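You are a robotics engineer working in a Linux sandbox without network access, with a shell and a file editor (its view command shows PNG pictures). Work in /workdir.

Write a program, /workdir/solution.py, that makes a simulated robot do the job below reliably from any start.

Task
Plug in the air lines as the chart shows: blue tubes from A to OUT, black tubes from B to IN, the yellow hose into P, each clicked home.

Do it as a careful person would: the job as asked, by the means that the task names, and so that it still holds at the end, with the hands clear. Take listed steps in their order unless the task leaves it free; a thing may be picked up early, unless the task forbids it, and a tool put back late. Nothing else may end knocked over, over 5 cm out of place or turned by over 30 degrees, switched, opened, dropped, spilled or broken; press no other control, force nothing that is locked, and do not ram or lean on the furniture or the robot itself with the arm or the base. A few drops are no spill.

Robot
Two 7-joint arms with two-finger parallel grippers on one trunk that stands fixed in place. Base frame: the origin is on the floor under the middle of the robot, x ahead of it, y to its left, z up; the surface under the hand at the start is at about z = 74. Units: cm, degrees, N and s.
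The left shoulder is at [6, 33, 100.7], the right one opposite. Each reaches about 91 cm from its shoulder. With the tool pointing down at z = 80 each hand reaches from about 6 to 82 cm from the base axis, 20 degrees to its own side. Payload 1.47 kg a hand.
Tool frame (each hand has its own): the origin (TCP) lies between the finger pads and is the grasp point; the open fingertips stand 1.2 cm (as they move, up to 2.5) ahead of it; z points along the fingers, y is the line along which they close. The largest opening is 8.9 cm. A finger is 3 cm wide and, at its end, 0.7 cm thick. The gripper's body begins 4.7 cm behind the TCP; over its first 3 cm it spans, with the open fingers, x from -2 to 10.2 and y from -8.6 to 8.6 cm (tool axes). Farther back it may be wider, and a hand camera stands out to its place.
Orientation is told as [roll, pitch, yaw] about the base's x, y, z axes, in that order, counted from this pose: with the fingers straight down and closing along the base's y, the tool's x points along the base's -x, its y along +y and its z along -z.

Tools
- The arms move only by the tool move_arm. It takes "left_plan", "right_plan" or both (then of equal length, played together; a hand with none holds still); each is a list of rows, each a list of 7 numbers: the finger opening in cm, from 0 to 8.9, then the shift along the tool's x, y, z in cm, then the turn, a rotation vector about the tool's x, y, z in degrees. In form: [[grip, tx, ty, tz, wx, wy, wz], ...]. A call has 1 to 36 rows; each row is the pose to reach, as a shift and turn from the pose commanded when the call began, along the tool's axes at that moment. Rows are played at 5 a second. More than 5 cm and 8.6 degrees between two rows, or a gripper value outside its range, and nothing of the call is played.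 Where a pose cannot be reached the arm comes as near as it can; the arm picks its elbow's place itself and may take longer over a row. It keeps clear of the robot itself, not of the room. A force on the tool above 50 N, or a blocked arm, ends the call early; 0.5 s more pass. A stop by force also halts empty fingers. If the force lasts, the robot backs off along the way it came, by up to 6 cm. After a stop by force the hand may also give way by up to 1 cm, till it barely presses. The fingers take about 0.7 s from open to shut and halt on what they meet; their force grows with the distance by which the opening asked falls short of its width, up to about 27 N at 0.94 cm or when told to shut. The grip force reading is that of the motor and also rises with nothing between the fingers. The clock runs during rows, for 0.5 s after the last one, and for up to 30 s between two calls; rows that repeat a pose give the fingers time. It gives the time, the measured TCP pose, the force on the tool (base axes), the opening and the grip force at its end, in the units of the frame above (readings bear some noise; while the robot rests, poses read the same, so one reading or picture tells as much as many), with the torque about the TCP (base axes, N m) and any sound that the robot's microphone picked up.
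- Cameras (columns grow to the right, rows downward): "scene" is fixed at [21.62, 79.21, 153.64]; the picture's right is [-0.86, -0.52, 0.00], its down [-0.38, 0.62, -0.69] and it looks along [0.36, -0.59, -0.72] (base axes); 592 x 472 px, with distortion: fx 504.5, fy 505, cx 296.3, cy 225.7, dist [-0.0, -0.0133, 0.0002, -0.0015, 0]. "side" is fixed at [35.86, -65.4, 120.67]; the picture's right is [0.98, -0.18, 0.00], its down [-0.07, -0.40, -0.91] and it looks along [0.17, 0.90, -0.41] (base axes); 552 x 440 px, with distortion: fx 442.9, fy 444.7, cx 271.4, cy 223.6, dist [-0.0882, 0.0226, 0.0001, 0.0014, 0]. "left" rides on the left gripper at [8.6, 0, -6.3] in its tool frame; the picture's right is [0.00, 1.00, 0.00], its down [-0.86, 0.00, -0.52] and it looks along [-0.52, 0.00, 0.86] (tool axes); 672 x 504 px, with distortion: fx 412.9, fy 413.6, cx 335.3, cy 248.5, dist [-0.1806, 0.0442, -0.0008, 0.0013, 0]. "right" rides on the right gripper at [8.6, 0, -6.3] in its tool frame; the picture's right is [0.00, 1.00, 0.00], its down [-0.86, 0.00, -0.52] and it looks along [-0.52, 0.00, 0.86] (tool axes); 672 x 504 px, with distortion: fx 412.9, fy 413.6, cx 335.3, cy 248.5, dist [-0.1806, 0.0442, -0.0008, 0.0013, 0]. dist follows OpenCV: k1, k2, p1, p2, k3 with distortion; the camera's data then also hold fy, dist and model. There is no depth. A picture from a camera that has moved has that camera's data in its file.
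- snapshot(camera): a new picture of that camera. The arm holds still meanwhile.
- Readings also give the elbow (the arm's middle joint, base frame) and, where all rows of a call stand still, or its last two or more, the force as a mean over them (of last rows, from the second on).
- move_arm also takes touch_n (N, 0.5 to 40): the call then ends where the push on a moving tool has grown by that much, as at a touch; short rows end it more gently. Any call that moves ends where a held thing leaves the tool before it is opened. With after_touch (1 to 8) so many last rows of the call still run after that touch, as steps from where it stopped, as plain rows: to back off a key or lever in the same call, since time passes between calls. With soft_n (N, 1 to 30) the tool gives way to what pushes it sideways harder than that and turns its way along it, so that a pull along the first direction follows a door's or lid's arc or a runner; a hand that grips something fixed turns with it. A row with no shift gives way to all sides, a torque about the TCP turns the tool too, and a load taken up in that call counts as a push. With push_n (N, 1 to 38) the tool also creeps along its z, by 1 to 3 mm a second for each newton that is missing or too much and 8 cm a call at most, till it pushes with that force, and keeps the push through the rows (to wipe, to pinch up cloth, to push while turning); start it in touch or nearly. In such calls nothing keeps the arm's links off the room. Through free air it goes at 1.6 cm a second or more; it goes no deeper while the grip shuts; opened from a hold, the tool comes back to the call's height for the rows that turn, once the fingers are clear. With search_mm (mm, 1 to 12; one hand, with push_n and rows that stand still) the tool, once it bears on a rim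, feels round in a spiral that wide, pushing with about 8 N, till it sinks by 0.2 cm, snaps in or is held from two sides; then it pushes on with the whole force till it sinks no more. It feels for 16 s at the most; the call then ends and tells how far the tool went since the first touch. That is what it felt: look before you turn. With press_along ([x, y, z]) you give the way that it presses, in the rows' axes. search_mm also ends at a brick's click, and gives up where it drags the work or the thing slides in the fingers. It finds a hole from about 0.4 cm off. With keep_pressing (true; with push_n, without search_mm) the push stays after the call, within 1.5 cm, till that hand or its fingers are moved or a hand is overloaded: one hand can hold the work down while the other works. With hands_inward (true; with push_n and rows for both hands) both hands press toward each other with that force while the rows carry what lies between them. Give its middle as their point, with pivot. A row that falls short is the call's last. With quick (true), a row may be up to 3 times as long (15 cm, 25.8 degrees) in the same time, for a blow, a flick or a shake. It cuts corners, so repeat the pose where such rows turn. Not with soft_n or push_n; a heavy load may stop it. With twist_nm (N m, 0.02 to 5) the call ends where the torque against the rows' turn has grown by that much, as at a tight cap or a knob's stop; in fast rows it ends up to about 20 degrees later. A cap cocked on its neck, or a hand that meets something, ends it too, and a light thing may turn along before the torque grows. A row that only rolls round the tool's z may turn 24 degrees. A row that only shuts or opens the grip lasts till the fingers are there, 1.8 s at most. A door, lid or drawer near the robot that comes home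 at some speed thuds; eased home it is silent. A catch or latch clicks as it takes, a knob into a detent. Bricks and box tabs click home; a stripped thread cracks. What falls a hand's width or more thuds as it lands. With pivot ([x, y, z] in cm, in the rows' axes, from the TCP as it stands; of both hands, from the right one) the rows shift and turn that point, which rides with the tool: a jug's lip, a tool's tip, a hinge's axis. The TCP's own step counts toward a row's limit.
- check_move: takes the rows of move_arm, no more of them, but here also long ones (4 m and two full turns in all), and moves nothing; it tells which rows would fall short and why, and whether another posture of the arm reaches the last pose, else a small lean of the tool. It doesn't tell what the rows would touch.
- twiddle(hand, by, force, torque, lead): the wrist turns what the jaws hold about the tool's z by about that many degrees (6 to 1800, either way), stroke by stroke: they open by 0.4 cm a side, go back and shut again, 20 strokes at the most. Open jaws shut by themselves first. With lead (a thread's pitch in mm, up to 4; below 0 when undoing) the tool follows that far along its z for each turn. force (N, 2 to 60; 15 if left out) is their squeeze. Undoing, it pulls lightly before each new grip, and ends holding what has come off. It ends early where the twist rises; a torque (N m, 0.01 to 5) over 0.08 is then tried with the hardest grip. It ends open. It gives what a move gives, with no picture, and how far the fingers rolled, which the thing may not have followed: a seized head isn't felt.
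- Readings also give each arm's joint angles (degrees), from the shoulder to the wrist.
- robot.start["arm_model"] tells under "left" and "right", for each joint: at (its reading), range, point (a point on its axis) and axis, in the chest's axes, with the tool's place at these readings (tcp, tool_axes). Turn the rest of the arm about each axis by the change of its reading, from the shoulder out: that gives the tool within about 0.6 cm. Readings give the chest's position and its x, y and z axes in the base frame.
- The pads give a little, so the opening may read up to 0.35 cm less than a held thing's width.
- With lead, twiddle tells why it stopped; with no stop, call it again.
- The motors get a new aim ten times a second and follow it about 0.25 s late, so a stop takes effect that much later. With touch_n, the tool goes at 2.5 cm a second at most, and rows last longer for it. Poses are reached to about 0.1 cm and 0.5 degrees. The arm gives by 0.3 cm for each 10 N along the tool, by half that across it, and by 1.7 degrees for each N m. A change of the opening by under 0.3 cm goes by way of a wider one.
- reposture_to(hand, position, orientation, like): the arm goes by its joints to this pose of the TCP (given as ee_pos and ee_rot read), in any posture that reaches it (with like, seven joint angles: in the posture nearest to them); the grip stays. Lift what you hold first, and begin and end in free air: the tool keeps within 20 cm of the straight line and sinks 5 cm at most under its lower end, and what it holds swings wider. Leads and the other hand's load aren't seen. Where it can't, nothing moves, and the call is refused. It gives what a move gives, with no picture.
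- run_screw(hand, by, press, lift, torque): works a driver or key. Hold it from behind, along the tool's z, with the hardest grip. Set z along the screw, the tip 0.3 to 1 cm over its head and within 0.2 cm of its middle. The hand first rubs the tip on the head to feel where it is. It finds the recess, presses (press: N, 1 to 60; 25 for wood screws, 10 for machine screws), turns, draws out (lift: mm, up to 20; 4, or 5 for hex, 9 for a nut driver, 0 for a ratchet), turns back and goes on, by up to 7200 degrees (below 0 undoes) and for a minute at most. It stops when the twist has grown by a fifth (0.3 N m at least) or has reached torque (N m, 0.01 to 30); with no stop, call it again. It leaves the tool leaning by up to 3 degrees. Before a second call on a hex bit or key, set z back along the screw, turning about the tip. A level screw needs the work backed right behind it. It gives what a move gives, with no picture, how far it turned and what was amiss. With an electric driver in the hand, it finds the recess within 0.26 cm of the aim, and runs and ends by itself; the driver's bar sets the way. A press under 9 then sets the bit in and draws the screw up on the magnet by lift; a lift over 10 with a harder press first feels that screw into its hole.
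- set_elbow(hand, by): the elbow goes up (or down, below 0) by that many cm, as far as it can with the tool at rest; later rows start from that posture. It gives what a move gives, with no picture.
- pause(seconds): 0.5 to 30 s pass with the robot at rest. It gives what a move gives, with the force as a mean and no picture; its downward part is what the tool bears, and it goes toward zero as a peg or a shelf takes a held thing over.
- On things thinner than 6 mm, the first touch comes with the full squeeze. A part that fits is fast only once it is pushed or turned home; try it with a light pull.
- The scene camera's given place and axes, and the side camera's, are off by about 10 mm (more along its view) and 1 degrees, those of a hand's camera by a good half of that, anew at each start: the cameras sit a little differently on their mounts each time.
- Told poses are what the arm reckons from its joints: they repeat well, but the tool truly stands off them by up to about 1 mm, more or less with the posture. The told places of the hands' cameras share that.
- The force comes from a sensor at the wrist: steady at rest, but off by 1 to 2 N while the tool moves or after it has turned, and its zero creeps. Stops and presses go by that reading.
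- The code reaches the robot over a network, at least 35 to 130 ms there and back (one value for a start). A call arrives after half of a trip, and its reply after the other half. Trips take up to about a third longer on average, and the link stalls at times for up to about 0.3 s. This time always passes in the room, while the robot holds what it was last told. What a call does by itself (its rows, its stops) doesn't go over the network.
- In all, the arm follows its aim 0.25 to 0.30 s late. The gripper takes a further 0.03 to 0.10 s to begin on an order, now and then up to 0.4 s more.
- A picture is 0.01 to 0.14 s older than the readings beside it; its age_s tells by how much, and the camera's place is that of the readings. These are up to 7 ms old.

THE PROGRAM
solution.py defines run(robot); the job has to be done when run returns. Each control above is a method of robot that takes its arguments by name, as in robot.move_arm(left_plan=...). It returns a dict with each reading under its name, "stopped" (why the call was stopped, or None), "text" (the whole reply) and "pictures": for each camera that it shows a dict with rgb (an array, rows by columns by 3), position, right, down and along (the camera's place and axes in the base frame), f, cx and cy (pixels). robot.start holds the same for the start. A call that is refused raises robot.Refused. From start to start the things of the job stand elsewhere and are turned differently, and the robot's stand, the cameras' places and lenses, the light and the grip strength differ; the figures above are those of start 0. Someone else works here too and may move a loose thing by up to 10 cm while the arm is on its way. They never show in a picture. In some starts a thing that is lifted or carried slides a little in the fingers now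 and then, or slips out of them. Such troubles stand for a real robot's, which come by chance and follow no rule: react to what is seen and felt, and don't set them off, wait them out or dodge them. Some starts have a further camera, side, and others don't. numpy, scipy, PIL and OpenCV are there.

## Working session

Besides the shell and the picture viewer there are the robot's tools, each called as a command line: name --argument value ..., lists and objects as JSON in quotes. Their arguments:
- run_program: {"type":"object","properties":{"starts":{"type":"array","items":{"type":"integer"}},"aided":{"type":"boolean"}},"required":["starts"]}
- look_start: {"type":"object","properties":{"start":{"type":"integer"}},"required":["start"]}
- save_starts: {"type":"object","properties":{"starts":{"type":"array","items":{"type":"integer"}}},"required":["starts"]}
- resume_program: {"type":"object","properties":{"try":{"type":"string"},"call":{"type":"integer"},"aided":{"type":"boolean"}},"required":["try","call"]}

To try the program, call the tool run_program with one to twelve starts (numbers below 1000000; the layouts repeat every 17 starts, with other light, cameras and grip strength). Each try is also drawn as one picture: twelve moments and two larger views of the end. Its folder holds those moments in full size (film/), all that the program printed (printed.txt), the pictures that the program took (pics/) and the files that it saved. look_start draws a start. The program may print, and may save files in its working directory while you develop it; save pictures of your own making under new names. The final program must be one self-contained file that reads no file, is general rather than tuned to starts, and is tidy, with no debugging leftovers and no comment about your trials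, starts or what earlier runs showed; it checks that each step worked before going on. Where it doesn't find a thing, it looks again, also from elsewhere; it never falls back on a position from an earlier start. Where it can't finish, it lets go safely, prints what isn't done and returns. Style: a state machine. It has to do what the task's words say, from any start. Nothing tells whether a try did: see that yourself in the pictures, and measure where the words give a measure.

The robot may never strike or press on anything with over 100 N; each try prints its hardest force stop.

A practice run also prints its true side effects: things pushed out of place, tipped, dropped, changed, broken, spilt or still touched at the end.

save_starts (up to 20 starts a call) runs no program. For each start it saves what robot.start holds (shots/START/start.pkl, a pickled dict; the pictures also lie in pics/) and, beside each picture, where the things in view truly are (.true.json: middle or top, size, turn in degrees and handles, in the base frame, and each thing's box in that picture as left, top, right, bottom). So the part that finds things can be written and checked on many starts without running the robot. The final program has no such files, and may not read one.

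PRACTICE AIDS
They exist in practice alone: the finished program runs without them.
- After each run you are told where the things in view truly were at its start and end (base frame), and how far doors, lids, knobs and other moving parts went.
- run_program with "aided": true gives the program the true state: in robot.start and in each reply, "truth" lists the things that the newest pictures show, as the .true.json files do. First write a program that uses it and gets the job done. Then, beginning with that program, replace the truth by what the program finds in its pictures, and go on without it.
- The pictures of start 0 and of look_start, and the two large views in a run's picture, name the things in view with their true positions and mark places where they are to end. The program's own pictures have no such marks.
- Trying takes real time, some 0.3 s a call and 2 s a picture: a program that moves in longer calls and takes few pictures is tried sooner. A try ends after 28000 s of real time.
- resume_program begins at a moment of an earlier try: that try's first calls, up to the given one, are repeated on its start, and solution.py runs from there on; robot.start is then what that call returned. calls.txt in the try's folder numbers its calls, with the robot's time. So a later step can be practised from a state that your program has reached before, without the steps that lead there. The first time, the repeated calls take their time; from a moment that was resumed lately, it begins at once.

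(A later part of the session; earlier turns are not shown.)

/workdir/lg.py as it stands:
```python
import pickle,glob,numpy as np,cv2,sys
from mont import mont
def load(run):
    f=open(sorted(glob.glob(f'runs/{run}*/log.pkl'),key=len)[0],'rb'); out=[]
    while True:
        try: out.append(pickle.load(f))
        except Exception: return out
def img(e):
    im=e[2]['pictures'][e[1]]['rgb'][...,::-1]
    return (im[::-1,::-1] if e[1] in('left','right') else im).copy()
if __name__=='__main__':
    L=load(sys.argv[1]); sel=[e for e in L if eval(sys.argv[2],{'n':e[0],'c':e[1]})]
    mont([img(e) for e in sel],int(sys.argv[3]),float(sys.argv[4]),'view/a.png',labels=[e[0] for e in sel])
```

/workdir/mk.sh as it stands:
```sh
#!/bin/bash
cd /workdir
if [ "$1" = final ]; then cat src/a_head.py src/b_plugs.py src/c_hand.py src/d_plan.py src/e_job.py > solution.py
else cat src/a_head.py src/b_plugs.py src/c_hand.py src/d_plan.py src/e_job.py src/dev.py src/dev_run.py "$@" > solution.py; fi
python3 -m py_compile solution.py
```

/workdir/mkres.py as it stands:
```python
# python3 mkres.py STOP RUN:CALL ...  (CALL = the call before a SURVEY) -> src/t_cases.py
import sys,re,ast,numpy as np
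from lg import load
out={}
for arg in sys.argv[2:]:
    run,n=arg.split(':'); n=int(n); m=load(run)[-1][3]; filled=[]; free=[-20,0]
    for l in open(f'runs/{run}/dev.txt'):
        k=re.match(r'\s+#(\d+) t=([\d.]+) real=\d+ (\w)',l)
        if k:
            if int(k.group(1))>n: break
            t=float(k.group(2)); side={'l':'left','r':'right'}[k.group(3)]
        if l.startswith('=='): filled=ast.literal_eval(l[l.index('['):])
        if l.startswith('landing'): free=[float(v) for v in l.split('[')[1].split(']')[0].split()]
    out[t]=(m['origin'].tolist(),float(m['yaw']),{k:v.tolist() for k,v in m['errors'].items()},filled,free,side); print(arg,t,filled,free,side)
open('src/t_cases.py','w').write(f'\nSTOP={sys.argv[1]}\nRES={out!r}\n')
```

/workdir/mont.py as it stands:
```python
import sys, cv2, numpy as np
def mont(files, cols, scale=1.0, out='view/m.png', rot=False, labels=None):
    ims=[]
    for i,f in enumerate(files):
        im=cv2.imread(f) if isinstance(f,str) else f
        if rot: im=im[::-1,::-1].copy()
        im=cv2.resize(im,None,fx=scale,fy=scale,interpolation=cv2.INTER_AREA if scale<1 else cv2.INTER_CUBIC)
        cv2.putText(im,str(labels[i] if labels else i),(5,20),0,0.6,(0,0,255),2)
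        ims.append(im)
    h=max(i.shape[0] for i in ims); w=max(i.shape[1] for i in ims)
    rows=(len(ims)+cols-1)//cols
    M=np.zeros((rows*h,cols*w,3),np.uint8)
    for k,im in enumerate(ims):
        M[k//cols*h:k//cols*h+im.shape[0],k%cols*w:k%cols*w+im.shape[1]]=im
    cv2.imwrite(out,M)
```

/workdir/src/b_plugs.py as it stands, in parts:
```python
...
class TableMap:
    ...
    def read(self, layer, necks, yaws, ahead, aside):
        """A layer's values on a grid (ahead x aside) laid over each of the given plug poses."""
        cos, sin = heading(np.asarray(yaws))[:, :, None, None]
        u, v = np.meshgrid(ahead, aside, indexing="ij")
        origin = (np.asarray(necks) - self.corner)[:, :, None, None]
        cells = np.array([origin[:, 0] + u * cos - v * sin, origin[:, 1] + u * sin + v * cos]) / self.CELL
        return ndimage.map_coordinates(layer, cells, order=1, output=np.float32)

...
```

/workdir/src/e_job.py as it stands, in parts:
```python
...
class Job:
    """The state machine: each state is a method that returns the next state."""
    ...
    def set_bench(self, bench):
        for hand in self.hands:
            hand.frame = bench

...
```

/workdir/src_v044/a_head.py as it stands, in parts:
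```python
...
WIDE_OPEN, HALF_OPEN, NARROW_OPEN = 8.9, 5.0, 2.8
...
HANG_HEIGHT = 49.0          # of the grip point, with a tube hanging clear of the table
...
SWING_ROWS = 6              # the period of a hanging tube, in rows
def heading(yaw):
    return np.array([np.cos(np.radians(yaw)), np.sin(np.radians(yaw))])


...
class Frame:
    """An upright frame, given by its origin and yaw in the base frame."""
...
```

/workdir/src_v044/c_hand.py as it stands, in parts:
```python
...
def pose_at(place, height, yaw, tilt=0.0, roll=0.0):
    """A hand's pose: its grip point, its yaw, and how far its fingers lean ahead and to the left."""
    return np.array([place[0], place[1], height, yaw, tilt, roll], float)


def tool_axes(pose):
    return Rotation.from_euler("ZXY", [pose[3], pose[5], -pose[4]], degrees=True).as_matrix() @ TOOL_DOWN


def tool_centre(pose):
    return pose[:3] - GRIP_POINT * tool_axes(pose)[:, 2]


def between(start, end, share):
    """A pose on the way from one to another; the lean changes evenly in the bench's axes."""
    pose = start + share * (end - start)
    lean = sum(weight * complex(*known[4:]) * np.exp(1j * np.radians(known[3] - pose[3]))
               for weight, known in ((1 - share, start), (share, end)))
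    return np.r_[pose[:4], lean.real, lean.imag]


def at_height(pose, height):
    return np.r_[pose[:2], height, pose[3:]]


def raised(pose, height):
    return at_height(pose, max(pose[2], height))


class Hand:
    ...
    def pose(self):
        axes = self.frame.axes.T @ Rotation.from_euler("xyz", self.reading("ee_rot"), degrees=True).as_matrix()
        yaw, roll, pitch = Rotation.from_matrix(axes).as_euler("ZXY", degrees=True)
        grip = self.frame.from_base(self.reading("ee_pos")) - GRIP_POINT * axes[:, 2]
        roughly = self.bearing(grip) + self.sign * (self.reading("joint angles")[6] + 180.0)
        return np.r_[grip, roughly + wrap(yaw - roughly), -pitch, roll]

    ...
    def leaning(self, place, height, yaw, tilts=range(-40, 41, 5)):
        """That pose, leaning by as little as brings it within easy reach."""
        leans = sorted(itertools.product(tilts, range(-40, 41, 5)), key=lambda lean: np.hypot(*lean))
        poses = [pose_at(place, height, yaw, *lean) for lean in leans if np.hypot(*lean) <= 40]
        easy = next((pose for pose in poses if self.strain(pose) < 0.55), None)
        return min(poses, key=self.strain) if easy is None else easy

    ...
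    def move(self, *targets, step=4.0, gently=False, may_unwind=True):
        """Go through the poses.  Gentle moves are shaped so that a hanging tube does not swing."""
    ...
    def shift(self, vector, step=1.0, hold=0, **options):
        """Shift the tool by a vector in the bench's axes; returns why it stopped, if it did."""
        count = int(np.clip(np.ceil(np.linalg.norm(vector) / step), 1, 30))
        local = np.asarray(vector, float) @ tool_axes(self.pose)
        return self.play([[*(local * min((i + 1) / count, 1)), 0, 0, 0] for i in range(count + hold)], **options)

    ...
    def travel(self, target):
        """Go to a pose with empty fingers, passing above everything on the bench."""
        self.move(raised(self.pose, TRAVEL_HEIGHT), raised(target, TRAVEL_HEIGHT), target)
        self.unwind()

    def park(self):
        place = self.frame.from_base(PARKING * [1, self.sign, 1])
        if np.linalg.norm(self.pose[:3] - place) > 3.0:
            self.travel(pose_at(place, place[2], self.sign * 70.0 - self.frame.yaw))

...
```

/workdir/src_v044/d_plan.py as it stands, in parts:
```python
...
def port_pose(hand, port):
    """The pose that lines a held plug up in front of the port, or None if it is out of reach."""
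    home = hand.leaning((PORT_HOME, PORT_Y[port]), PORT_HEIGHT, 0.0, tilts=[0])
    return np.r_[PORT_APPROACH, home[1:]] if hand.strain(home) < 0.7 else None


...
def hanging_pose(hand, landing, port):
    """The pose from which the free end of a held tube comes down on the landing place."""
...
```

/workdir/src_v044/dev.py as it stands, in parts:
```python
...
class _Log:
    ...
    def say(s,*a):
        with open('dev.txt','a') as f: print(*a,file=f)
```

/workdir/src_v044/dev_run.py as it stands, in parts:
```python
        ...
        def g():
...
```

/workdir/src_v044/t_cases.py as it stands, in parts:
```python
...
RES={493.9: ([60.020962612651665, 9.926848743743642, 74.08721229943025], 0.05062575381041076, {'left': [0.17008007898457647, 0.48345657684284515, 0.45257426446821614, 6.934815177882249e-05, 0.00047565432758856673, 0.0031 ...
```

```bash
cd /workdir && cat > drag2.py <<'E'
import glob,re,ast,sys,numpy as np
# plugs of other tubes that moved between two surveys round a LAY_OUT
rows=[]
for run in [r for p in sys.argv[1:] for r in sorted(glob.glob('runs/'+p))]:
    try: L=open(run+'/dev.txt').read().split('\n')
    except Exception: continue
    start=int(run.split('start')[1]); full=None; lay=[]; n=0
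    for l in L:
        m=re.match(r'\s+#(\d+) ',l)
        if m: n=int(m.group(1))
        if l.startswith('grip'): g=l
        if l.startswith('== LAY_OUT'): lay.append((n,g.split(' 1.05')[0][10:],g.split('->')[1].split('depth')[0]))
        if l.startswith('seen'):
            S=ast.literal_eval(l[5:])
            B=[s for s in S if s[0]=='black']
            if len(B)>=2 or (len(S)>2):
                if full and lay:
                    old=[s for s in full if s[0]=='black']
                    moved=[(s[1],s[2],round(min(np.hypot(*(np.array(s[1])-o[1])) for o in old),1)) for s in B if old and min(np.hypot(*(np.array(s[1])-o[1])) for o in old)>4]
                    if lay[-1][2].strip() in('2A','1A') and (moved or len(B)<len(old)): print(start%17,run[5:],lay[-1],len(old),'->',len(B),moved)
                    if lay[-1][2].strip()=='2B' and moved: print(start%17,run[5:],lay[-1],len(old),'->',len(B),moved)
                full=S; lay=[]
E
python3 drag2.py '023*' '024*' '025*' '038*' '043*' '044*' '045*' '046*' | sort -n -s -k1,1 | cut -c1-220
```

```text
1 043_start120 (139, "('blue', [-14.8, 38.1], 111, 0.7)", ' 1A ') 4 -> 4 [([-30.8, 25.4], 105, np.float64(26.8)), ([-1.7, -3.4], -14, np.float64(7.4))]
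1 045_start137 (136, "('blue', [-16.0, 36.3], 112, 0.67)", ' 1A ') 4 -> 4 [([-2.4, -10.1], -30, np.float64(9.2)), ([-29.9, 23.0], 114, np.float64(25.5))]
1 045_start137 (188, "('black', [-6.6, 46.6], 90, 0.7)", ' 2B ') 4 -> 2 [([-21.0, -33.9], -75, np.float64(30.4)), ([-21.1, -25.7], 0, np.float64(24.5))]
1 046_start154 (139, "('blue', [-14.3, 37.4], 117, 0.71)", ' 1A ') 4 -> 3 [([-1.4, -6.2], -14, np.float64(5.5))]
2 023_start2 (130, "('blue', [-18.0, 24.0], 90, 0.74)", ' 1A ') 4 -> 2 []
2 038_start70 (182, "('black', [-8.3, 41.0], 96, 0.67)", ' 2B ') 4 -> 4 [([-2.0, -35.4], 56, np.float64(32.1)), ([-29.6, -36.6], 100, np.float64(40.4))]
2 038_start70 (218, "('black', [-13.4, 41.1], 96, 0.68)", ' 2B ') 4 -> 3 [([-16.1, -33.9], -60, np.float64(13.8))]
3 023_start3 (129, "('blue', [-19.8, 22.3], 94, 0.71)", ' 1A ') 4 -> 2 []
5 038_start73 (247, "('black', [-7.8, 40.1], 90, 0.66)", ' 2B ') 4 -> 3 [([-8.8, -37.6], -57, np.float64(30.9))]
6 023_start6 (87, "('blue', [-15.3, 25.2], 123, 0.8)", ' 2A ') 4 -> 4 [([-5.0, 0.5], -81, np.float64(4.9))]
6 023_start6 (131, "('blue', [-25.6, -6.2], -100, 0.76)", ' 1A ') 4 -> 4 [([-21.2, -7.5], -100, np.float64(11.0)), ([-18.2, 36.7], 90, np.float64(11.3))]
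6 025_start40 (150, "('blue', [-12.7, -16.9], -100, 0.8)", ' 1A ') 4 -> 4 [([-13.5, -16.3], -82, np.float64(14.6)), ([-10.8, 27.9], 78, np.float64(14.1))]
6 038_start74 (87, "('blue', [-16.2, 37.5], 80, 0.55)", ' 2A ') 4 -> 3 [([-26.7, -2.8], -96, np.float64(4.8))]
6 038_start74 (131, "('blue', [-15.5, 25.2], 124, 0.75)", ' 1A ') 3 -> 3 [([-1.7, -3.5], -82, np.float64(6.4)), ([-3.7, 41.0], 87, np.float64(4.2))]
6 043_start125 (186, "('blue', [-6.7, -16.3], -94, 0.88)", ' 1A ') 4 -> 3 [([-10.7, 23.8], 84, np.float64(18.5))]
6 045_start142 (87, "('blue', [-16.1, 37.5], 78, 0.67)", ' 2A ') 4 -> 4 [([-27.3, -2.5], -104, np.float64(5.7))]
6 045_start142 (131, "('blue', [-15.2, 25.4], 123, 0.84)", ' 1A ') 4 -> 4 [([-1.4, -3.3], -86, np.float64(6.5)), ([-3.0, 41.1], 87, np.float64(4.9))]
6 046_start159 (152, "('blue', [-12.7, -17.0], -100, 0.79)", ' 1A ') 3 -> 3 [([-10.9, 22.5], 82, np.float64(19.2))]
7 023_start7 (68, "('blue', [-15.2, 21.1], 88, 0.76)", ' 2A ') 4 -> 3 []
7 038_start75 (68, "('blue', [-15.2, 21.0], 87, 0.74)", ' 2A ') 4 -> 3 []
7 038_start75 (199, "('black', [-12.1, 42.1], 90, 0.67)", ' 2B ') 3 -> 3 [([-6.4, 22.3], -62, np.float64(20.6)), ([-28.0, 61.6], 106, np.float64(25.2))]
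7 038_start75 (233, "('black', [-28.0, 61.6], 106, 0.38)", ' 2B ') 3 -> 3 [([-27.1, -31.5], -90, np.float64(57.6)), ([-16.7, -10.7], -8, np.float64(34.6))]
7 043_start126 (68, "('blue', [-15.2, 20.9], 88, 0.81)", ' 2A ') 4 -> 3 []
7 045_start143 (68, "('blue', [-15.2, 20.9], 88, 0.76)", ' 2A ') 4 -> 3 []
8 043_start127 (246, "('black', [-10.4, 42.1], 94, 0.69)", ' 2B ') 3 -> 2 [([-19.2, 42.2], 93, np.float64(8.8))]
9 038_start77 (73, "('blue', [-6.1, 40.9], 90, 0.78)", ' 2A ') 3 -> 4 [([-2.9, 28.7], 88, np.float64(19.0))]
9 044_start128 (120, "('blue', [-25.0, 37.0], 99, 0.39)", ' 1A ') 3 -> 4 [([-2.4, 28.4], 84, np.float64(19.4))]
9 045_start145 (118, "('blue', [-24.9, 37.2], 96, 0.69)", ' 1A ') 3 -> 4 [([-2.7, 28.4], 86, np.float64(19.2))]
10 024_start27 (78, "('blue', [-20.5, 21.3], 93, 0.75)", ' 2A ') 4 -> 4 [([-16.4, 2.5], -94, np.float64(5.3))]
10 038_start78 (180, "('black', [-5.3, 40.4], 94, 0.74)", ' 2B ') 4 -> 4 [([-0.7, -33.3], 70, np.float64(29.2)), ([-28.3, -34.1], 96, np.float64(33.1))]
10 038_start78 (214, "('black', [-17.6, 41.9], 84, 0.6)", ' 2B ') 4 -> 3 [([-21.6, -35.2], -76, np.float64(6.8))]
10 045_start146 (75, "('blue', [-20.3, 21.5], 93, 0.67)", ' 2A ') 4 -> 4 [([-16.4, -2.9], -82, np.float64(4.5))]
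11 038_start79 (213, "('black', [-3.6, 41.3], 90, 0.79)", ' 2B ') 4 -> 2 [([-22.0, -29.7], -70, np.float64(27.4)), ([-28.1, -19.9], 164, np.float64(19.5))]
12 023_start12 (128, "('blue', [-12.9, -16.6], -105, 0.8)", ' 1A ') 4 -> 2 [([-11.9, 30.3], 88, np.float64(17.7))]
12 023_start12 (171, "('black', [-18.0, 48.1], 88, 0.5)", ' 2B ') 4 -> 1 [([-18.0, 30.2], 88, np.float64(6.1))]
12 024_start12 (157, "('blue', [-7.7, 32.1], 75, 0.71)", ' 1A ') 4 -> 3 [([-11.4, 14.5], -72, np.float64(10.0)), ([-20.0, 57.8], 96, np.float64(9.8))]
12 024_start29 (141, "('blue', [-12.8, -16.4], -104, 0.82)", ' 1A ') 4 -> 4 [([-12.0, 33.9], 90, np.float64(14.0)), ([-10.9, -10.8], -92, np.float64(15.7))]
12 024_start46 (163, "('blue', [-7.7, 32.7], 76, 0.75)", ' 1A ') 4 -> 3 [([-11.3, 15.5], -70, np.float64(11.2)), ([-20.2, 58.8], 92, np.float64(11.0))]
12 025_start63 (132, "('blue', [-12.8, -16.7], -104, 0.76)", ' 1A ') 4 -> 4 [([-10.8, 30.8], 87, np.float64(11.3)), ([-9.8, -13.4], -86, np.float64(11.5))]
12 044_start131 (131, "('blue', [-12.9, -16.8], -104, 0.83)", ' 1A ') 4 -> 4 [([-10.6, 30.4], 86, np.float64(11.6)), ([-9.2, -14.0], -86, np.float64(11.7))]
12 046_start148 (131, "('blue', [-12.9, -16.9], -104, 0.77)", ' 1A ') 4 -> 4 [([-10.6, -17.3], -88, np.float64(15.4)), ([-10.0, 27.4], 86, np.float64(14.6))]
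13 023_start13 (144, "('blue', [-7.5, 35.8], 92, 0.79)", ' 1A ') 4 -> 2 []
13 046_start149 (121, "('blue', [-12.0, 34.3], 90, 0.7)", ' 1A ') 4 -> 3 []
15 023_start15 (92, "('blue', [-19.8, -3.6], -96, 0.85)", ' 2A ') 5 -> 4 []
15 023_start15 (175, "('blue', [-24.8, 36.1], 108, 0.64)", ' 1A ') 4 -> 2 []
15 025_start32 (157, "('blue', [-3.7, 41.7], 90, 0.71)", ' 1A ') 4 -> 4 [([-8.7, 22.3], -4, np.float64(18.0))]
15 025_start32 (209, "('black', [-12.6, 49.2], 92, 0.58)", ' 2B ') 4 -> 2 [([-8.6, 49.9], 76, np.float64(4.1))]
```

```bash
cd /workdir && cp -r src src_v046 && python3 mkres.py 0 046_start154:139 043_start120:139 045_start137:136 && cat > src/t_lift.py <<'E'

# ---- harness: lifts the held tube along a trial path
def run(robot):
    key=min(RES,key=lambda t:abs(t-robot.start['time_s'])); o,yaw,err,filled,free,side=RES[key]
    log=_Log(robot); job=Job(log); job.set_bench(Frame(o,yaw)); job.filled=set(filled)
    log.say('bench',np.array(o),yaw)
    hand=job.left; hand.opening=0.0; hand.carrying=True
    place,yaw=hand.pose[:2],hand.pose[3]
    top,shares=VARIANT(place,yaw)
    path=[hand.leaning(place+share*(top-place),height,yaw) for share,height in zip(shares,(3.0,15.0,32.0,HANG_HEIGHT))]
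    def look(what):
        r=log.snapshot(camera='scene')
        print(what,[(t['name'][:5],(np.array(t['centre'])-o).round().tolist()) for t in r.get('truth',[]) if 'plug' in t['name'] and t['centre'][2]!=79.8])
    if STEPWISE:
        for p in path[1:]:
            hand.move(*([path[0]] if p is path[1] else []),p,step=3.0,gently=True); look('up')
    else: hand.move(*path,step=3.0,gently=True)
    landing=np.array([-24.1,33.7]); goal=port_pose(hand,'1A')
    above=hanging_pose(hand,landing,'1A')
    hand.move(above,step=3.0,gently=True)
    hand.shift([0,0,0],hold=2*SWING_ROWS)
    if STEPWISE: look('above')
    hand.move(*(at_height(between(above,goal,share),height) for share,height in ((0.0,42.0),(0.4,35.0),(0.8,24.0),(0.95,16.0))),raised(goal,10.0)-[1.5,0,0,0,0,0],step=2.2,gently=True)
    look('end')
E
cat > src/t_var.py <<'E'
STEPWISE=True
def VARIANT(place,yaw): return np.clip(place-26*heading(yaw),(-22,-12),(-14,52)),(0,.15,.55,1)
E
./mk.sh src/t_cases.py src/t_lift.py src/t_var.py
```

```text
046_start154:139 279.5 ['2A', 'lifter OUT'] [-18.8, -41.5] left
043_start120:139 270.9 ['2A', 'lifter OUT'] [-18.8, -41.5] left
045_start137:136 271.5 ['2A', 'lifter OUT'] [-18.8, -41.5] left
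```

resume_program --try "046_start154" --call 139 --aided true

```text
start 154: the program ran to its end; ended at 304 s after 11 calls; force stops 0; side effects: air black tube0a is still touched; air blue tube1b is still touched; picture: runs/047_start154/film.png
truly, at the start (base frame, cm): blue air tube middle [30.3, 30.1, 74.4]; blue air plug middle [32.8, 7.9, 74.7], turned -174.0 degrees; blue air plug middle [27.8, 52.3, 74.7], turned 6.0 degrees; black air tube middle [46.2, 39.7, 74.7]; black air plug middle [43.6, 17.7, 74.7], turned 168.0 degrees; black air plug middle [47.2, 61.8, 74.7], turned -5.0 degrees; blue air tube middle [46.8, 36.4, 74.7]; blue air plug middle [53.7, 15.5, 74.7], turned -156.0 degrees; blue air plug middle [40.5, 57.8, 74.7], turned 21.0 degrees; black air tube middle [50.4, 31.9, 74.4]; black air plug middle [50.1, 9.6, 74.7], turned -179.0 degrees; black air plug middle [50.2, 54.2, 74.7], turned 2.0 degrees; yellow air hose middle [41.5, -10.6, 74.8]; yellow air plug middle [51.5, -1.8, 74.8], turned -97.0 degrees
truly, at the end (base frame, cm): blue air tube middle [42.4, 10.6, 77.7]; blue air plug middle [53.8, 4.0, 79.8], turned -90.0 degrees; blue air plug middle [53.8, 15.2, 79.8], turned -90.0 degrees; black air tube middle [33.6, 26.1, 74.5]; black air plug middle [17.0, 40.4, 74.5], turned -144.0 degrees; black air plug middle [53.9, 19.2, 74.9], turned 81.0 degrees; blue air tube middle [34.9, 38.0, 77.6]; blue air plug middle [30.6, 56.9, 74.7], turned 171.0 degrees; blue air plug middle [50.6, 29.9, 84.1], turned -90.0 degrees; black air tube middle [51.1, 44.7, 74.4]; black air plug middle [48.4, 22.6, 74.7], turned 176.0 degrees; black air plug middle [53.1, 66.8, 74.7], turned 0.0 degrees; yellow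 air hose middle [35.7, -18.0, 74.8]; yellow air plug middle [29.1, -2.2, 74.8], turned -28.0 degrees; air line chart middle [77.4, 23.9, 91.6], turned -91.0 degrees; white bottle middle [51.7, -75.5, 85.0], turned -61.0 degrees
up [('black', [-8.0, -3.0, 1.0]), ('black', [-8.0, 39.0, 2.0]), ('blue ', [-3.0, -5.0, 1.0]), ('blue ', [-14.0, 34.0, 15.0]), ('black', [-6.0, -3.0, 1.0]), ('black', [-2.0, 42.0, 1.0]), ('yello', [-26.0, -27.0, 1.0])]
up [('black', [-9.0, -1.0, 2.0]), ('black', [-3.0, 25.0, 9.0]), ('blue ', [-5.0, -4.0, 1.0]), ('blue ', [-14.0, 25.0, 32.0]), ('black', [-6.0, -3.0, 1.0]), ('black', [-2.0, 42.0, 1.0]), ('yello', [-26.0, -27.0, 1.0])]
up [('black', [-38.0, 15.0, 1.0]), ('black', [-1.0, -6.0, 1.0]), ('blue ', [-13.0, 7.0, 10.0]), ('blue ', [-15.0, 14.0, 49.0]), ('black', [-7.0, -2.0, 1.0]), ('black', [-2.0, 42.0, 1.0]), ('yello', [-26.0, -27.0, 1.0])]
above [('black', [-38.0, 15.0, 0.0]), ('black', [-1.0, -6.0, 1.0]), ('blue ', [-20.0, 34.0, 9.0]), ('blue ', [-15.0, 40.0, 49.0]), ('black', [-7.0, -2.0, 1.0]), ('black', [-2.0, 42.0, 1.0]), ('yello', [-26.0, -27.0, 1.0])]
end [('black', [-38.0, 15.0, 0.0]), ('black', [-1.0, -6.0, 1.0]), ('blue ', [-24.0, 32.0, 1.0]), ('blue ', [-4.0, 5.0, 10.0]), ('black', [-7.0, -2.0, 1.0]), ('black', [-2.0, 42.0, 1.0]), ('yello', [-26.0, -27.0, 1.0])]
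```

```bash
cd /workdir && python3 lg.py 047_start154 "True" 3 0.7
```

```text
(no output)
```

View /workdir/view/a.png

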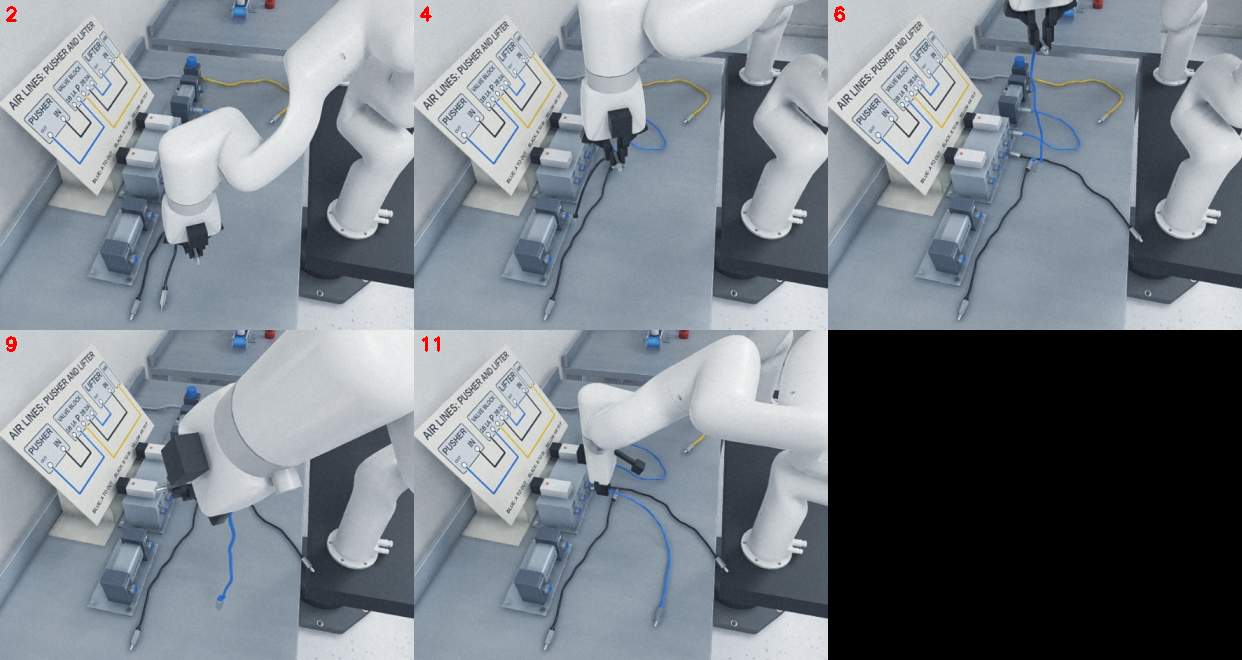

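```bash
cd /workdir && cat > src/t_var.py <<'E'
STEPWISE=False
def VARIANT(place,yaw): return np.clip(place,(-22,-12),(-14,52)),(0,.8,1,1)
E
./mk.sh src/t_cases.py src/t_lift.py src/t_var.py
```

```text
(no output)
```

resume_program --try "046_start154" --call 139 --aided true

```text
start 154: the program ran to its end; ended at 302 s after 5 calls; force stops 0; side effects: air blue tube1b is still touched; picture: runs/048_start154/film.png
truly, at the start (base frame, cm): blue air tube middle [30.3, 30.1, 74.4]; blue air plug middle [32.8, 7.9, 74.7], turned -174.0 degrees; blue air plug middle [27.8, 52.3, 74.7], turned 6.0 degrees; black air tube middle [46.2, 39.7, 74.7]; black air plug middle [43.6, 17.7, 74.7], turned 168.0 degrees; black air plug middle [47.2, 61.8, 74.7], turned -5.0 degrees; blue air tube middle [46.8, 36.4, 74.7]; blue air plug middle [53.7, 15.5, 74.7], turned -156.0 degrees; blue air plug middle [40.5, 57.8, 74.7], turned 21.0 degrees; black air tube middle [50.4, 31.9, 74.4]; black air plug middle [50.1, 9.6, 74.7], turned -179.0 degrees; black air plug middle [50.2, 54.2, 74.7], turned 2.0 degrees; yellow air hose middle [41.5, -10.6, 74.8]; yellow air plug middle [51.5, -1.8, 74.8], turned -97.0 degrees
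truly, at the end (base frame, cm): blue air tube middle [42.4, 10.6, 77.7]; blue air plug middle [53.8, 4.0, 79.8], turned -90.0 degrees; blue air plug middle [53.8, 15.2, 79.8], turned -90.0 degrees; black air tube middle [37.3, 52.4, 74.7]; black air plug middle [28.4, 72.5, 74.7], turned -166.0 degrees; black air plug middle [52.2, 36.9, 74.8], turned 59.0 degrees; blue air tube middle [35.1, 37.7, 77.6]; blue air plug middle [32.2, 56.5, 74.8], turned 174.0 degrees; blue air plug middle [50.5, 29.8, 84.1], turned -90.0 degrees; black air tube middle [51.5, 44.6, 74.4]; black air plug middle [49.1, 22.4, 74.7], turned 174.0 degrees; black air plug middle [53.1, 66.8, 74.7], turned 0.0 degrees; yellow air hose middle [35.7, -18.0, 74.8]; yellow air plug middle [29.1, -2.2, 74.8], turned -28.0 degrees; air line chart middle [77.4, 23.9, 91.6], turned -91.0 degrees; white bottle middle [51.7, -75.5, 85.0], turned -61.0 degrees
end [('black', [-27.0, 48.0, 1.0]), ('black', [-3.0, 12.0, 1.0]), ('blue ', [-23.0, 32.0, 1.0]), ('blue ', [-5.0, 5.0, 10.0]), ('black', [-6.0, -3.0, 1.0]), ('black', [-2.0, 42.0, 1.0]), ('yello', [-26.0, -27.0, 1.0])]
```

resume_program --try "043_start120" --call 139 --aided true

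```text
start 120: the program ran to its end; ended at 293 s after 5 calls; force stops 0; side effects: air blue tube1b is still touched; picture: runs/049_start120/film.png
truly, at the start (base frame, cm): blue air tube middle [30.3, 30.1, 74.4]; blue air plug middle [32.8, 7.9, 74.7], turned -174.0 degrees; blue air plug middle [27.8, 52.3, 74.7], turned 6.0 degrees; black air tube middle [46.2, 39.7, 74.7]; black air plug middle [43.6, 17.7, 74.7], turned 168.0 degrees; black air plug middle [47.2, 61.8, 74.7], turned -5.0 degrees; blue air tube middle [46.8, 36.4, 74.7]; blue air plug middle [53.7, 15.5, 74.7], turned -156.0 degrees; blue air plug middle [40.5, 57.8, 74.7], turned 21.0 degrees; black air tube middle [50.4, 31.9, 74.4]; black air plug middle [50.1, 9.6, 74.7], turned -179.0 degrees; black air plug middle [50.2, 54.2, 74.7], turned 2.0 degrees; yellow air hose middle [41.5, -10.6, 74.8]; yellow air plug middle [51.5, -1.8, 74.8], turned -97.0 degrees; air line chart middle [77.4, 23.9, 91.6], turned -91.0 degrees
truly, at the end (base frame, cm): blue air tube middle [42.4, 10.6, 77.7]; blue air plug middle [53.8, 4.0, 79.8], turned -90.0 degrees; blue air plug middle [53.8, 15.2, 79.8], turned -90.0 degrees; black air tube middle [32.7, 55.4, 74.7]; black air plug middle [16.5, 70.6, 73.9], turned -133.0 degrees; black air plug middle [51.4, 43.9, 74.8], turned 66.0 degrees; blue air tube middle [35.2, 36.4, 77.7]; blue air plug middle [36.8, 53.2, 75.2], turned 149.0 degrees; blue air plug middle [50.3, 30.1, 83.9], turned -90.0 degrees; black air tube middle [49.3, 50.2, 74.4]; black air plug middle [47.2, 28.0, 74.7], turned 175.0 degrees; black air plug middle [50.1, 72.5, 74.7], turned 3.0 degrees; yellow air hose middle [35.7, -17.9, 74.8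]; yellow air plug middle [29.1, -1.9, 74.8], turned -28.0 degrees; air line chart middle [77.4, 23.9, 91.6], turned -91.0 degrees; white bottle middle [51.7, -75.5, 85.0], turned -61.0 degrees
end [('black', [-39.0, 46.0, -0.0]), ('black', [-4.0, 19.0, 1.0]), ('blue ', [-18.0, 28.0, 1.0]), ('blue ', [-5.0, 5.0, 10.0]), ('black', [-8.0, 3.0, 1.0]), ('black', [-5.0, 47.0, 1.0]), ('yello', [-26.0, -27.0, 1.0])]
```

resume_program --try "045_start137" --call 136 --aided true

```text
start 137: the program ran to its end; ended at 294 s after 5 calls; force stops 0; side effects: air blue tube1b is still touched; picture: runs/050_start137/film.png
truly, at the start (base frame, cm): blue air tube middle [30.3, 30.1, 74.4]; blue air plug middle [32.8, 7.9, 74.7], turned -173.0 degrees; blue air plug middle [27.8, 52.3, 74.7], turned 7.0 degrees; black air tube middle [46.1, 39.7, 74.7]; black air plug middle [43.6, 17.7, 74.7], turned 168.0 degrees; black air plug middle [47.2, 61.8, 74.7], turned -5.0 degrees; blue air tube middle [46.8, 36.5, 74.7]; blue air plug middle [53.7, 15.5, 74.7], turned -156.0 degrees; blue air plug middle [40.4, 57.8, 74.7], turned 21.0 degrees; black air tube middle [50.3, 31.9, 74.4]; black air plug middle [50.1, 9.6, 74.7], turned -179.0 degrees; black air plug middle [50.2, 54.2, 74.7], turned 2.0 degrees; yellow air hose middle [41.5, -10.6, 74.8]; yellow air plug middle [51.5, -1.7, 74.8], turned -97.0 degrees; air line chart middle [77.3, 24.0, 91.6], turned -91.0 degrees
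truly, at the end (base frame, cm): blue air tube middle [42.4, 10.7, 77.6]; blue air plug middle [53.8, 4.0, 79.8], turned -90.0 degrees; blue air plug middle [53.8, 15.2, 79.8], turned -90.0 degrees; black air tube middle [33.4, 51.7, 74.6]; black air plug middle [18.6, 68.3, 74.7], turned -143.0 degrees; black air plug middle [50.9, 38.3, 74.7], turned 59.0 degrees; blue air tube middle [35.3, 35.9, 77.7]; blue air plug middle [35.2, 53.2, 74.8], turned 125.0 degrees; blue air plug middle [50.5, 30.0, 84.1], turned -88.0 degrees; black air tube middle [47.7, 49.3, 74.4]; black air plug middle [47.4, 27.1, 74.7], turned -178.0 degrees; black air plug middle [48.5, 71.6, 74.7], turned 0.0 degrees; yellow air hose middle [35.7, -17.9, 74.8]; yellow air plug middle [29.1, -1.9, 74.8], turned -28.0 degrees; air line chart middle [77.3, 24.0, 91.6], turned -91.0 degrees; white bottle middle [51.7, -75.5, 85.0], turned -61.0 degrees
end [('black', [-36.0, 43.0, 1.0]), ('black', [-4.0, 13.0, 1.0]), ('blue ', [-20.0, 28.0, 1.0]), ('blue ', [-4.0, 5.0, 10.0]), ('black', [-8.0, 2.0, 1.0]), ('black', [-6.0, 47.0, 1.0]), ('yello', [-26.0, -27.0, 1.0])]
```

```bash
cd /workdir && cat > src/t_var.py <<'E'
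STEPWISE=False
def VARIANT(place,yaw): return np.clip(place+[0,15],(-22,-12),(-14,52)),(0,.8,1,1)
E
./mk.sh src/t_cases.py src/t_lift.py src/t_var.py
```

```text
(no output)
```

resume_program --try "046_start154" --call 139 --aided true

```text
start 154: the program ran to its end; ended at 302 s after 5 calls; force stops 0; side effects: air blue tube1b is still touched; picture: runs/051_start154/film.png
truly, at the start (base frame, cm): blue air tube middle [30.3, 30.1, 74.4]; blue air plug middle [32.8, 7.9, 74.7], turned -174.0 degrees; blue air plug middle [27.8, 52.3, 74.7], turned 6.0 degrees; black air tube middle [46.2, 39.7, 74.7]; black air plug middle [43.6, 17.7, 74.7], turned 168.0 degrees; black air plug middle [47.2, 61.8, 74.7], turned -5.0 degrees; blue air tube middle [46.8, 36.4, 74.7]; blue air plug middle [53.7, 15.5, 74.7], turned -156.0 degrees; blue air plug middle [40.5, 57.8, 74.7], turned 21.0 degrees; black air tube middle [50.4, 31.9, 74.4]; black air plug middle [50.1, 9.6, 74.7], turned -179.0 degrees; black air plug middle [50.2, 54.2, 74.7], turned 2.0 degrees; yellow air hose middle [41.5, -10.6, 74.8]; yellow air plug middle [51.5, -1.8, 74.8], turned -97.0 degrees
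truly, at the end (base frame, cm): blue air tube middle [42.4, 10.6, 77.7]; blue air plug middle [53.8, 4.0, 79.8], turned -90.0 degrees; blue air plug middle [53.8, 15.2, 79.8], turned -90.0 degrees; black air tube middle [33.0, 67.1, 74.6]; black air plug middle [24.1, 86.8, 74.7], turned -168.0 degrees; black air plug middle [49.9, 55.3, 74.8], turned 78.0 degrees; blue air tube middle [35.8, 38.3, 77.5]; blue air plug middle [35.2, 57.0, 74.7], turned 161.0 degrees; blue air plug middle [50.6, 29.9, 84.0], turned -89.0 degrees; black air tube middle [50.8, 44.9, 74.4]; black air plug middle [49.1, 22.6, 74.7], turned 173.0 degrees; black air plug middle [52.4, 67.2, 74.7], turned -7.0 degrees; yellow air hose middle [35.7, -18.0, 74.8]; yellow air plug middle [29.1, -2.2, 74.8], turned -28.0 degrees; air line chart middle [77.4, 23.9, 91.6], turned -91.0 degrees; white bottle middle [51.7, -75.5, 85.0], turned -61.0 degrees
end [('black', [-31.0, 62.0, 1.0]), ('black', [-5.0, 30.0, 1.0]), ('blue ', [-20.0, 32.0, 1.0]), ('blue ', [-4.0, 5.0, 10.0]), ('black', [-6.0, -2.0, 1.0]), ('black', [-3.0, 42.0, 1.0]), ('yello', [-26.0, -27.0, 1.0])]
```

resume_program --try "043_start120" --call 139 --aided true

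```text
start 120: the program ran to its end; ended at 293 s after 5 calls; force stops 0; side effects: air blue tube1b is still touched; picture: runs/052_start120/film.png
truly, at the start (base frame, cm): blue air tube middle [30.3, 30.1, 74.4]; blue air plug middle [32.8, 7.9, 74.7], turned -174.0 degrees; blue air plug middle [27.8, 52.3, 74.7], turned 6.0 degrees; black air tube middle [46.2, 39.7, 74.7]; black air plug middle [43.6, 17.7, 74.7], turned 168.0 degrees; black air plug middle [47.2, 61.8, 74.7], turned -5.0 degrees; blue air tube middle [46.8, 36.4, 74.7]; blue air plug middle [53.7, 15.5, 74.7], turned -156.0 degrees; blue air plug middle [40.5, 57.8, 74.7], turned 21.0 degrees; black air tube middle [50.4, 31.9, 74.4]; black air plug middle [50.1, 9.6, 74.7], turned -179.0 degrees; black air plug middle [50.2, 54.2, 74.7], turned 2.0 degrees; yellow air hose middle [41.5, -10.6, 74.8]; yellow air plug middle [51.5, -1.8, 74.8], turned -97.0 degrees; air line chart middle [77.4, 23.9, 91.6], turned -91.0 degrees
truly, at the end (base frame, cm): blue air tube middle [42.4, 10.6, 77.7]; blue air plug middle [53.8, 4.0, 79.8], turned -90.0 degrees; blue air plug middle [53.8, 15.2, 79.8], turned -90.0 degrees; black air tube middle [35.2, 68.4, 74.6]; black air plug middle [48.2, 50.8, 74.8], turned 43.0 degrees; blue air tube middle [36.2, 39.0, 77.6]; blue air plug middle [37.1, 57.8, 74.7], turned 154.0 degrees; blue air plug middle [50.2, 30.1, 83.8], turned -90.0 degrees; black air tube middle [50.1, 55.2, 74.4]; black air plug middle [46.1, 33.3, 74.7], turned 166.0 degrees; black air plug middle [50.5, 77.2, 74.7], turned 8.0 degrees; yellow air hose middle [35.7, -17.9, 74.8]; yellow air plug middle [29.1, -1.9, 74.8], turned -28.0 degrees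; air line chart middle [77.4, 23.9, 91.6], turned -91.0 degrees; white bottle middle [51.7, -75.5, 85.0], turned -61.0 degrees; white bottle middle [51.4, -80.7, 85.0], turned -90.0 degrees
end [('black', [-7.0, 26.0, 1.0]), ('blue ', [-18.0, 33.0, 1.0]), ('blue ', [-5.0, 5.0, 10.0]), ('black', [-9.0, 8.0, 1.0]), ('black', [-5.0, 52.0, 1.0]), ('yello', [-26.0, -27.0, 1.0])]
```

resume_program --try "045_start137" --call 136 --aided true

```text
start 137: the program ran to its end; ended at 294 s after 5 calls; force stops 0; side effects: air black tube0a on the floor; air black tube0b on the floor; air blue tube1b is still touched; picture: runs/053_start137/film.png
truly, at the start (base frame, cm): blue air tube middle [30.3, 30.1, 74.4]; blue air plug middle [32.8, 7.9, 74.7], turned -173.0 degrees; blue air plug middle [27.8, 52.3, 74.7], turned 7.0 degrees; black air tube middle [46.1, 39.7, 74.7]; black air plug middle [43.6, 17.7, 74.7], turned 168.0 degrees; black air plug middle [47.2, 61.8, 74.7], turned -5.0 degrees; blue air tube middle [46.8, 36.5, 74.7]; blue air plug middle [53.7, 15.5, 74.7], turned -156.0 degrees; blue air plug middle [40.4, 57.8, 74.7], turned 21.0 degrees; black air tube middle [50.3, 31.9, 74.4]; black air plug middle [50.1, 9.6, 74.7], turned -179.0 degrees; black air plug middle [50.2, 54.2, 74.7], turned 2.0 degrees; yellow air hose middle [41.5, -10.6, 74.8]; yellow air plug middle [51.5, -1.7, 74.8], turned -97.0 degrees; air line chart middle [77.3, 24.0, 91.6], turned -91.0 degrees
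truly, at the end (base frame, cm): blue air tube middle [42.4, 10.7, 77.6]; blue air plug middle [53.8, 4.0, 79.8], turned -90.0 degrees; blue air plug middle [53.8, 15.2, 79.8], turned -90.0 degrees; black air tube middle [13.8, 69.2, 0.7]; black air plug middle [-5.9, 74.4, 0.7], turned -85.0 degrees; blue air tube middle [35.8, 38.7, 77.4]; blue air plug middle [35.0, 57.6, 74.7], turned 158.0 degrees; blue air plug middle [50.6, 30.2, 84.0], turned -87.0 degrees; black air tube middle [48.1, 57.2, 74.4]; black air plug middle [45.6, 34.9, 74.7], turned 170.0 degrees; black air plug middle [48.9, 79.5, 74.7], turned -1.0 degrees; yellow air hose middle [35.7, -17.9, 74.8]; yellow air plug middle [29.1, -1.9, 74.8], turned -28.0 degrees; air line chart middle [77.3, 24.0, 91.6], turned -91.0 degrees; white bottle middle [51.7, -75.5, 85.0], turned -61.0 degrees; white bottle middle [51.5, -80.7, 85.0], turned -90.0 degrees
end [('black', [-61.0, 49.0, -73.0]), ('blue ', [-20.0, 33.0, 1.0]), ('blue ', [-4.0, 5.0, 10.0]), ('black', [-9.0, 10.0, 1.0]), ('black', [-6.0, 54.0, 1.0]), ('yello', [-26.0, -27.0, 1.0])]
```

```bash
cd /workdir && cat > src/t_near.py <<'E'

def run(robot):
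    job=Job(robot); job.set_bench(Frame((0,0,74))); hand=job.left
    job.right.park()
    for bearing in (0,-40,40):
      for rel in (40,100,160,220,280):
        yaw=bearing+rel
        p=pose_at(np.array([6,33])+30*heading(bearing),17,yaw)
        hand.opening=NARROW_OPEN
        try: hand.travel(p)
        except Setback as e: print('fail',e); continue
        axes,centre=tool_axes(hand.pose),tool_centre(hand.pose)
        out=[]
        for h in (13.2,0.75):
            radii=list(range(30,9,-1))
            poses=[pose_at(np.array([6,33])+r*heading(bearing),h,yaw) for r in radii]
            rows=[[2.8,*map(float,(tool_centre(q)-centre)@axes),0,0,0] for q in poses]
            out.append(robot.check_move(left_plan=rows)['text'][:260].replace('\n',' '))
        print(bearing,rel,*out,sep='\n   ')
E
./mk.sh src/t_near.py
```

```text
(no output)
```

run_program --starts '[1]' --aided true

```text
start 1: the program ran to its end; ended at 67 s after 48 calls; force stops 0; side effects: none; picture: runs/054_start1/film.png
truly, at the start (base frame, cm): blue air tube middle [30.3, 30.1, 74.4]; blue air plug middle [32.8, 7.9, 74.7], turned -174.0 degrees; blue air plug middle [27.8, 52.3, 74.7], turned 6.0 degrees; black air tube middle [46.2, 39.7, 74.7]; black air plug middle [43.6, 17.7, 74.7], turned 168.0 degrees; black air plug middle [47.2, 61.8, 74.7], turned -5.0 degrees; blue air tube middle [46.8, 36.4, 74.7]; blue air plug middle [53.7, 15.5, 74.7], turned -156.0 degrees; blue air plug middle [40.5, 57.8, 74.7], turned 21.0 degrees; black air tube middle [50.4, 31.9, 74.4]; black air plug middle [50.1, 9.6, 74.7], turned -179.0 degrees; black air plug middle [50.2, 54.2, 74.7], turned 2.0 degrees; yellow air hose middle [41.5, -10.6, 74.8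]; yellow air plug middle [51.5, -1.8, 74.8], turned -97.0 degrees; air line chart middle [77.4, 23.9, 91.6], turned -91.0 degrees
truly, at the end (base frame, cm): blue air tube middle [30.3, 30.1, 74.4]; blue air plug middle [32.8, 7.9, 74.7], turned -174.0 degrees; blue air plug middle [27.8, 52.3, 74.7], turned 6.0 degrees; black air tube middle [46.2, 39.7, 74.7]; black air plug middle [43.6, 17.7, 74.7], turned 168.0 degrees; black air plug middle [47.2, 61.8, 74.7], turned -5.0 degrees; blue air tube middle [46.8, 36.4, 74.7]; blue air plug middle [53.7, 15.5, 74.7], turned -156.0 degrees; blue air plug middle [40.5, 57.8, 74.7], turned 21.0 degrees; black air tube middle [50.4, 31.9, 74.4]; black air plug middle [50.1, 9.6, 74.7], turned -179.0 degrees; black air plug middle [50.2, 54.2, 74.7], turned 2.0 degrees; yellow air hose middle [41.5, -10.6, 74.8]; yellow air plug middle [51.5, -1.8, 74.8], turned -97.0 degrees; white bottle middle [51.7, -75.5, 85.0], turned -61.0 degrees; white bottle middle [51.4, -80.7, 85.0], turned -90.0 degrees
: row 12, 14, 15, 16, 17, 18, 19, 20, 21 (row 12: the arm would meet the robot's body; short by 0.6 cm and 0.0 degrees; no clear posture reaches the last pose from here)
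40
   40
   left hand would fall short: row 19, 20, 21 (row 19: the arm would meet the robot's body; short by 1.0 cm and 0.0 degrees; no clear posture reaches the last pose from here; it does with the tool turned by [-17.0, 25.0, 0.0] degrees about the base axes)
   left hand would fall short: row 14, 15, 16, 17, 18, 19, 20, 21 (row 14: joint 4 at its end (1 is at the shoulder); short by 1.0 cm and 0.0 degrees; no clear posture reaches the last pose from here)
40
   100
   left hand would fall short: row 18, 19, 20, 21 (row 18: the arm would meet the robot's body; short by 0.5 cm and 0.0 degrees; no clear posture reaches the last pose from here; it does with the tool turned by [-23.0, 19.0, 0.0] degrees about the base axes)
   left hand would fall short: row 14, 15, 16, 17, 18, 19, 20, 21 (row 14: joint 4 at its end (1 is at the shoulder); short by 1.0 cm and 0.0 degrees; no clear posture reaches the last pose from here)
40
   160
   left hand would fall short: row 19, 20, 21 (row 19: the arm would meet the robot's body; short by 0.9 cm and 0.0 degrees; no clear posture reaches the last pose from here; it does with the tool turned by [-14.0, 6.0, 0.0] degrees about the base axes)
   left hand would fall short: row 14, 15, 16, 17, 18, 19, 20, 21 (row 14: joint 4 at its end (1 is at the shoulder); short by 0.9 cm and 0.0 degrees; no clear posture reaches the last pose from here)
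40
   220
   left hand would fall short: row 20, 21 (row 20: the arm would meet the robot's body; short by 0.5 cm and 0.0 degrees; no clear posture reaches the last pose from here; it does with the tool turned by [3.0, 15.0, 0.0] degrees about the base axes)
   left hand would fall short: row 14, 15, 16, 17, 18, 19, 20, 21 (row 14: joint 4 at its end (1 is at the shoulder); short by 1.0 cm and 0.0 degrees; no clear posture reaches the last pose from here)
40
   280
   left hand would fall short: row 18, 19, 20, 21 (row 18: the arm would meet the robot's body; short by 0.4 cm and 0.0 degrees; no clear posture reaches the last pose from here; it does with the tool turned by [-23.0, 19.0, 0.0] degrees about the base axes)
   left hand would fall short: row 14, 15, 16, 17, 18, 19, 20, 21 (row 14: joint 4 at its end (1 is at the shoulder); short by 1.0 cm and 0.0 degrees; no clear posture reaches the last pose from here)
```

```bash
cd /workdir && cut -c1-170 runs/054_start1/printed.txt | sed 's/left hand would fall short: //; s/, [0-9, ]*(row/ (row/'
```

```text
0
   40
   row 19 (row 19: the arm would meet the robot's body; short by 1.0 cm and 0.0 degrees; no clear posture reaches the last pose from h
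   row 14 (row 14: joint 4 at its end (1 is at the shoulder); short by 1.0 cm and 0.0 degrees; no clear posture re
0
   100
   row 18 (row 18: the arm would meet the robot's body; short by 0.5 cm and 0.0 degrees; no clear posture reaches the last pose fr
   row 14 (row 14: joint 4 at its end (1 is at the shoulder); short by 1.0 cm and 0.0 degrees; no clear posture re
0
   160
   row 20 (row 20: the arm would meet the robot's body; short by 1.2 cm and 0.0 degrees; no clear posture reaches the last pose from here;
   row 14 (row 14: joint 4 at its end (1 is at the shoulder); short by 1.0 cm and 0.0 degrees; no clear posture re
0
   220
   row 19 (row 19: the arm would meet the robot's body; short by 1.0 cm and 0.0 degrees; no clear posture reaches the last pose from h
   row 13 (row 13: the arm would meet the robot's body; short by 0.8 cm and 0.0 degrees; no clear posture reac
0
   280
   row 19 (row 19: the arm would meet the robot's body; short by 1.1 cm and 0.0 degrees; no clear posture reaches the last pose from h
   row 13 (row 13: the arm would meet the robot's body; short by 1.0 cm and 0.0 degrees; no clear posture reac
-40
   40
   row 19 (row 19: the arm would meet the robot's body; short by 1.0 cm and 0.0 degrees; no clear posture reaches the last pose from h
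   row 14 (row 14: joint 4 at its end (1 is at the shoulder); short by 1.0 cm and 0.0 degrees; no clear posture re
-40
   100
   row 18 (row 18: the arm would meet the robot's body; short by 0.4 cm and 0.0 degrees; no clear posture reaches the last pose fr
   row 14 (row 14: joint 4 at its end (1 is at the shoulder); short by 1.0 cm and 0.0 degrees; no clear posture re
-40
   160
   row 20 (row 20: the arm would meet the robot's body; short by 1.0 cm and 0.0 degrees; no clear posture reaches the last pose from here;
   row 14 (row 14: joint 4 at its end (1 is at the shoulder); short by 1.0 cm and 0.0 degrees; no clear posture re
-40
   220
   row 20 (row 20: the arm would meet the robot's body; short by 0.9 cm and 0.0 degrees; no clear posture reaches the last pose from here;
   row 13 (row 13: the arm would meet the robot's body; short by 0.9 cm and 0.0 degrees; no clear posture reac
-40
   280
   row 19 (row 19: the arm would meet the robot's body; short by 1.2 cm and 0.0 degrees; no clear posture reaches the last pose from h
   row 12 (row 12: the arm would meet the robot's body; short by 0.6 cm and 0.0 degrees; no clear posture reac
40
   40
   row 19 (row 19: the arm would meet the robot's body; short by 1.0 cm and 0.0 degrees; no clear posture reaches the last pose from h
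   row 14 (row 14: joint 4 at its end (1 is at the shoulder); short by 1.0 cm and 0.0 degrees; no clear posture re
40
   100
   row 18 (row 18: the arm would meet the robot's body; short by 0.5 cm and 0.0 degrees; no clear posture reaches the last pose fr
   row 14 (row 14: joint 4 at its end (1 is at the shoulder); short by 1.0 cm and 0.0 degrees; no clear posture re
40
   160
   row 19 (row 19: the arm would meet the robot's body; short by 0.9 cm and 0.0 degrees; no clear posture reaches the last pose from h
   row 14 (row 14: joint 4 at its end (1 is at the shoulder); short by 0.9 cm and 0.0 degrees; no clear posture re
40
   220
   row 20 (row 20: the arm would meet the robot's body; short by 0.5 cm and 0.0 degrees; no clear posture reaches the last pose from here;
   row 14 (row 14: joint 4 at its end (1 is at the shoulder); short by 1.0 cm and 0.0 degrees; no clear posture re
40
   280
   row 18 (row 18: the arm would meet the robot's body; short by 0.4 cm and 0.0 degrees; no clear posture reaches the last pose fr
   row 14 (row 14: joint 4 at its end (1 is at the shoulder); short by 1.0 cm and 0.0 degrees; no clear posture re
```

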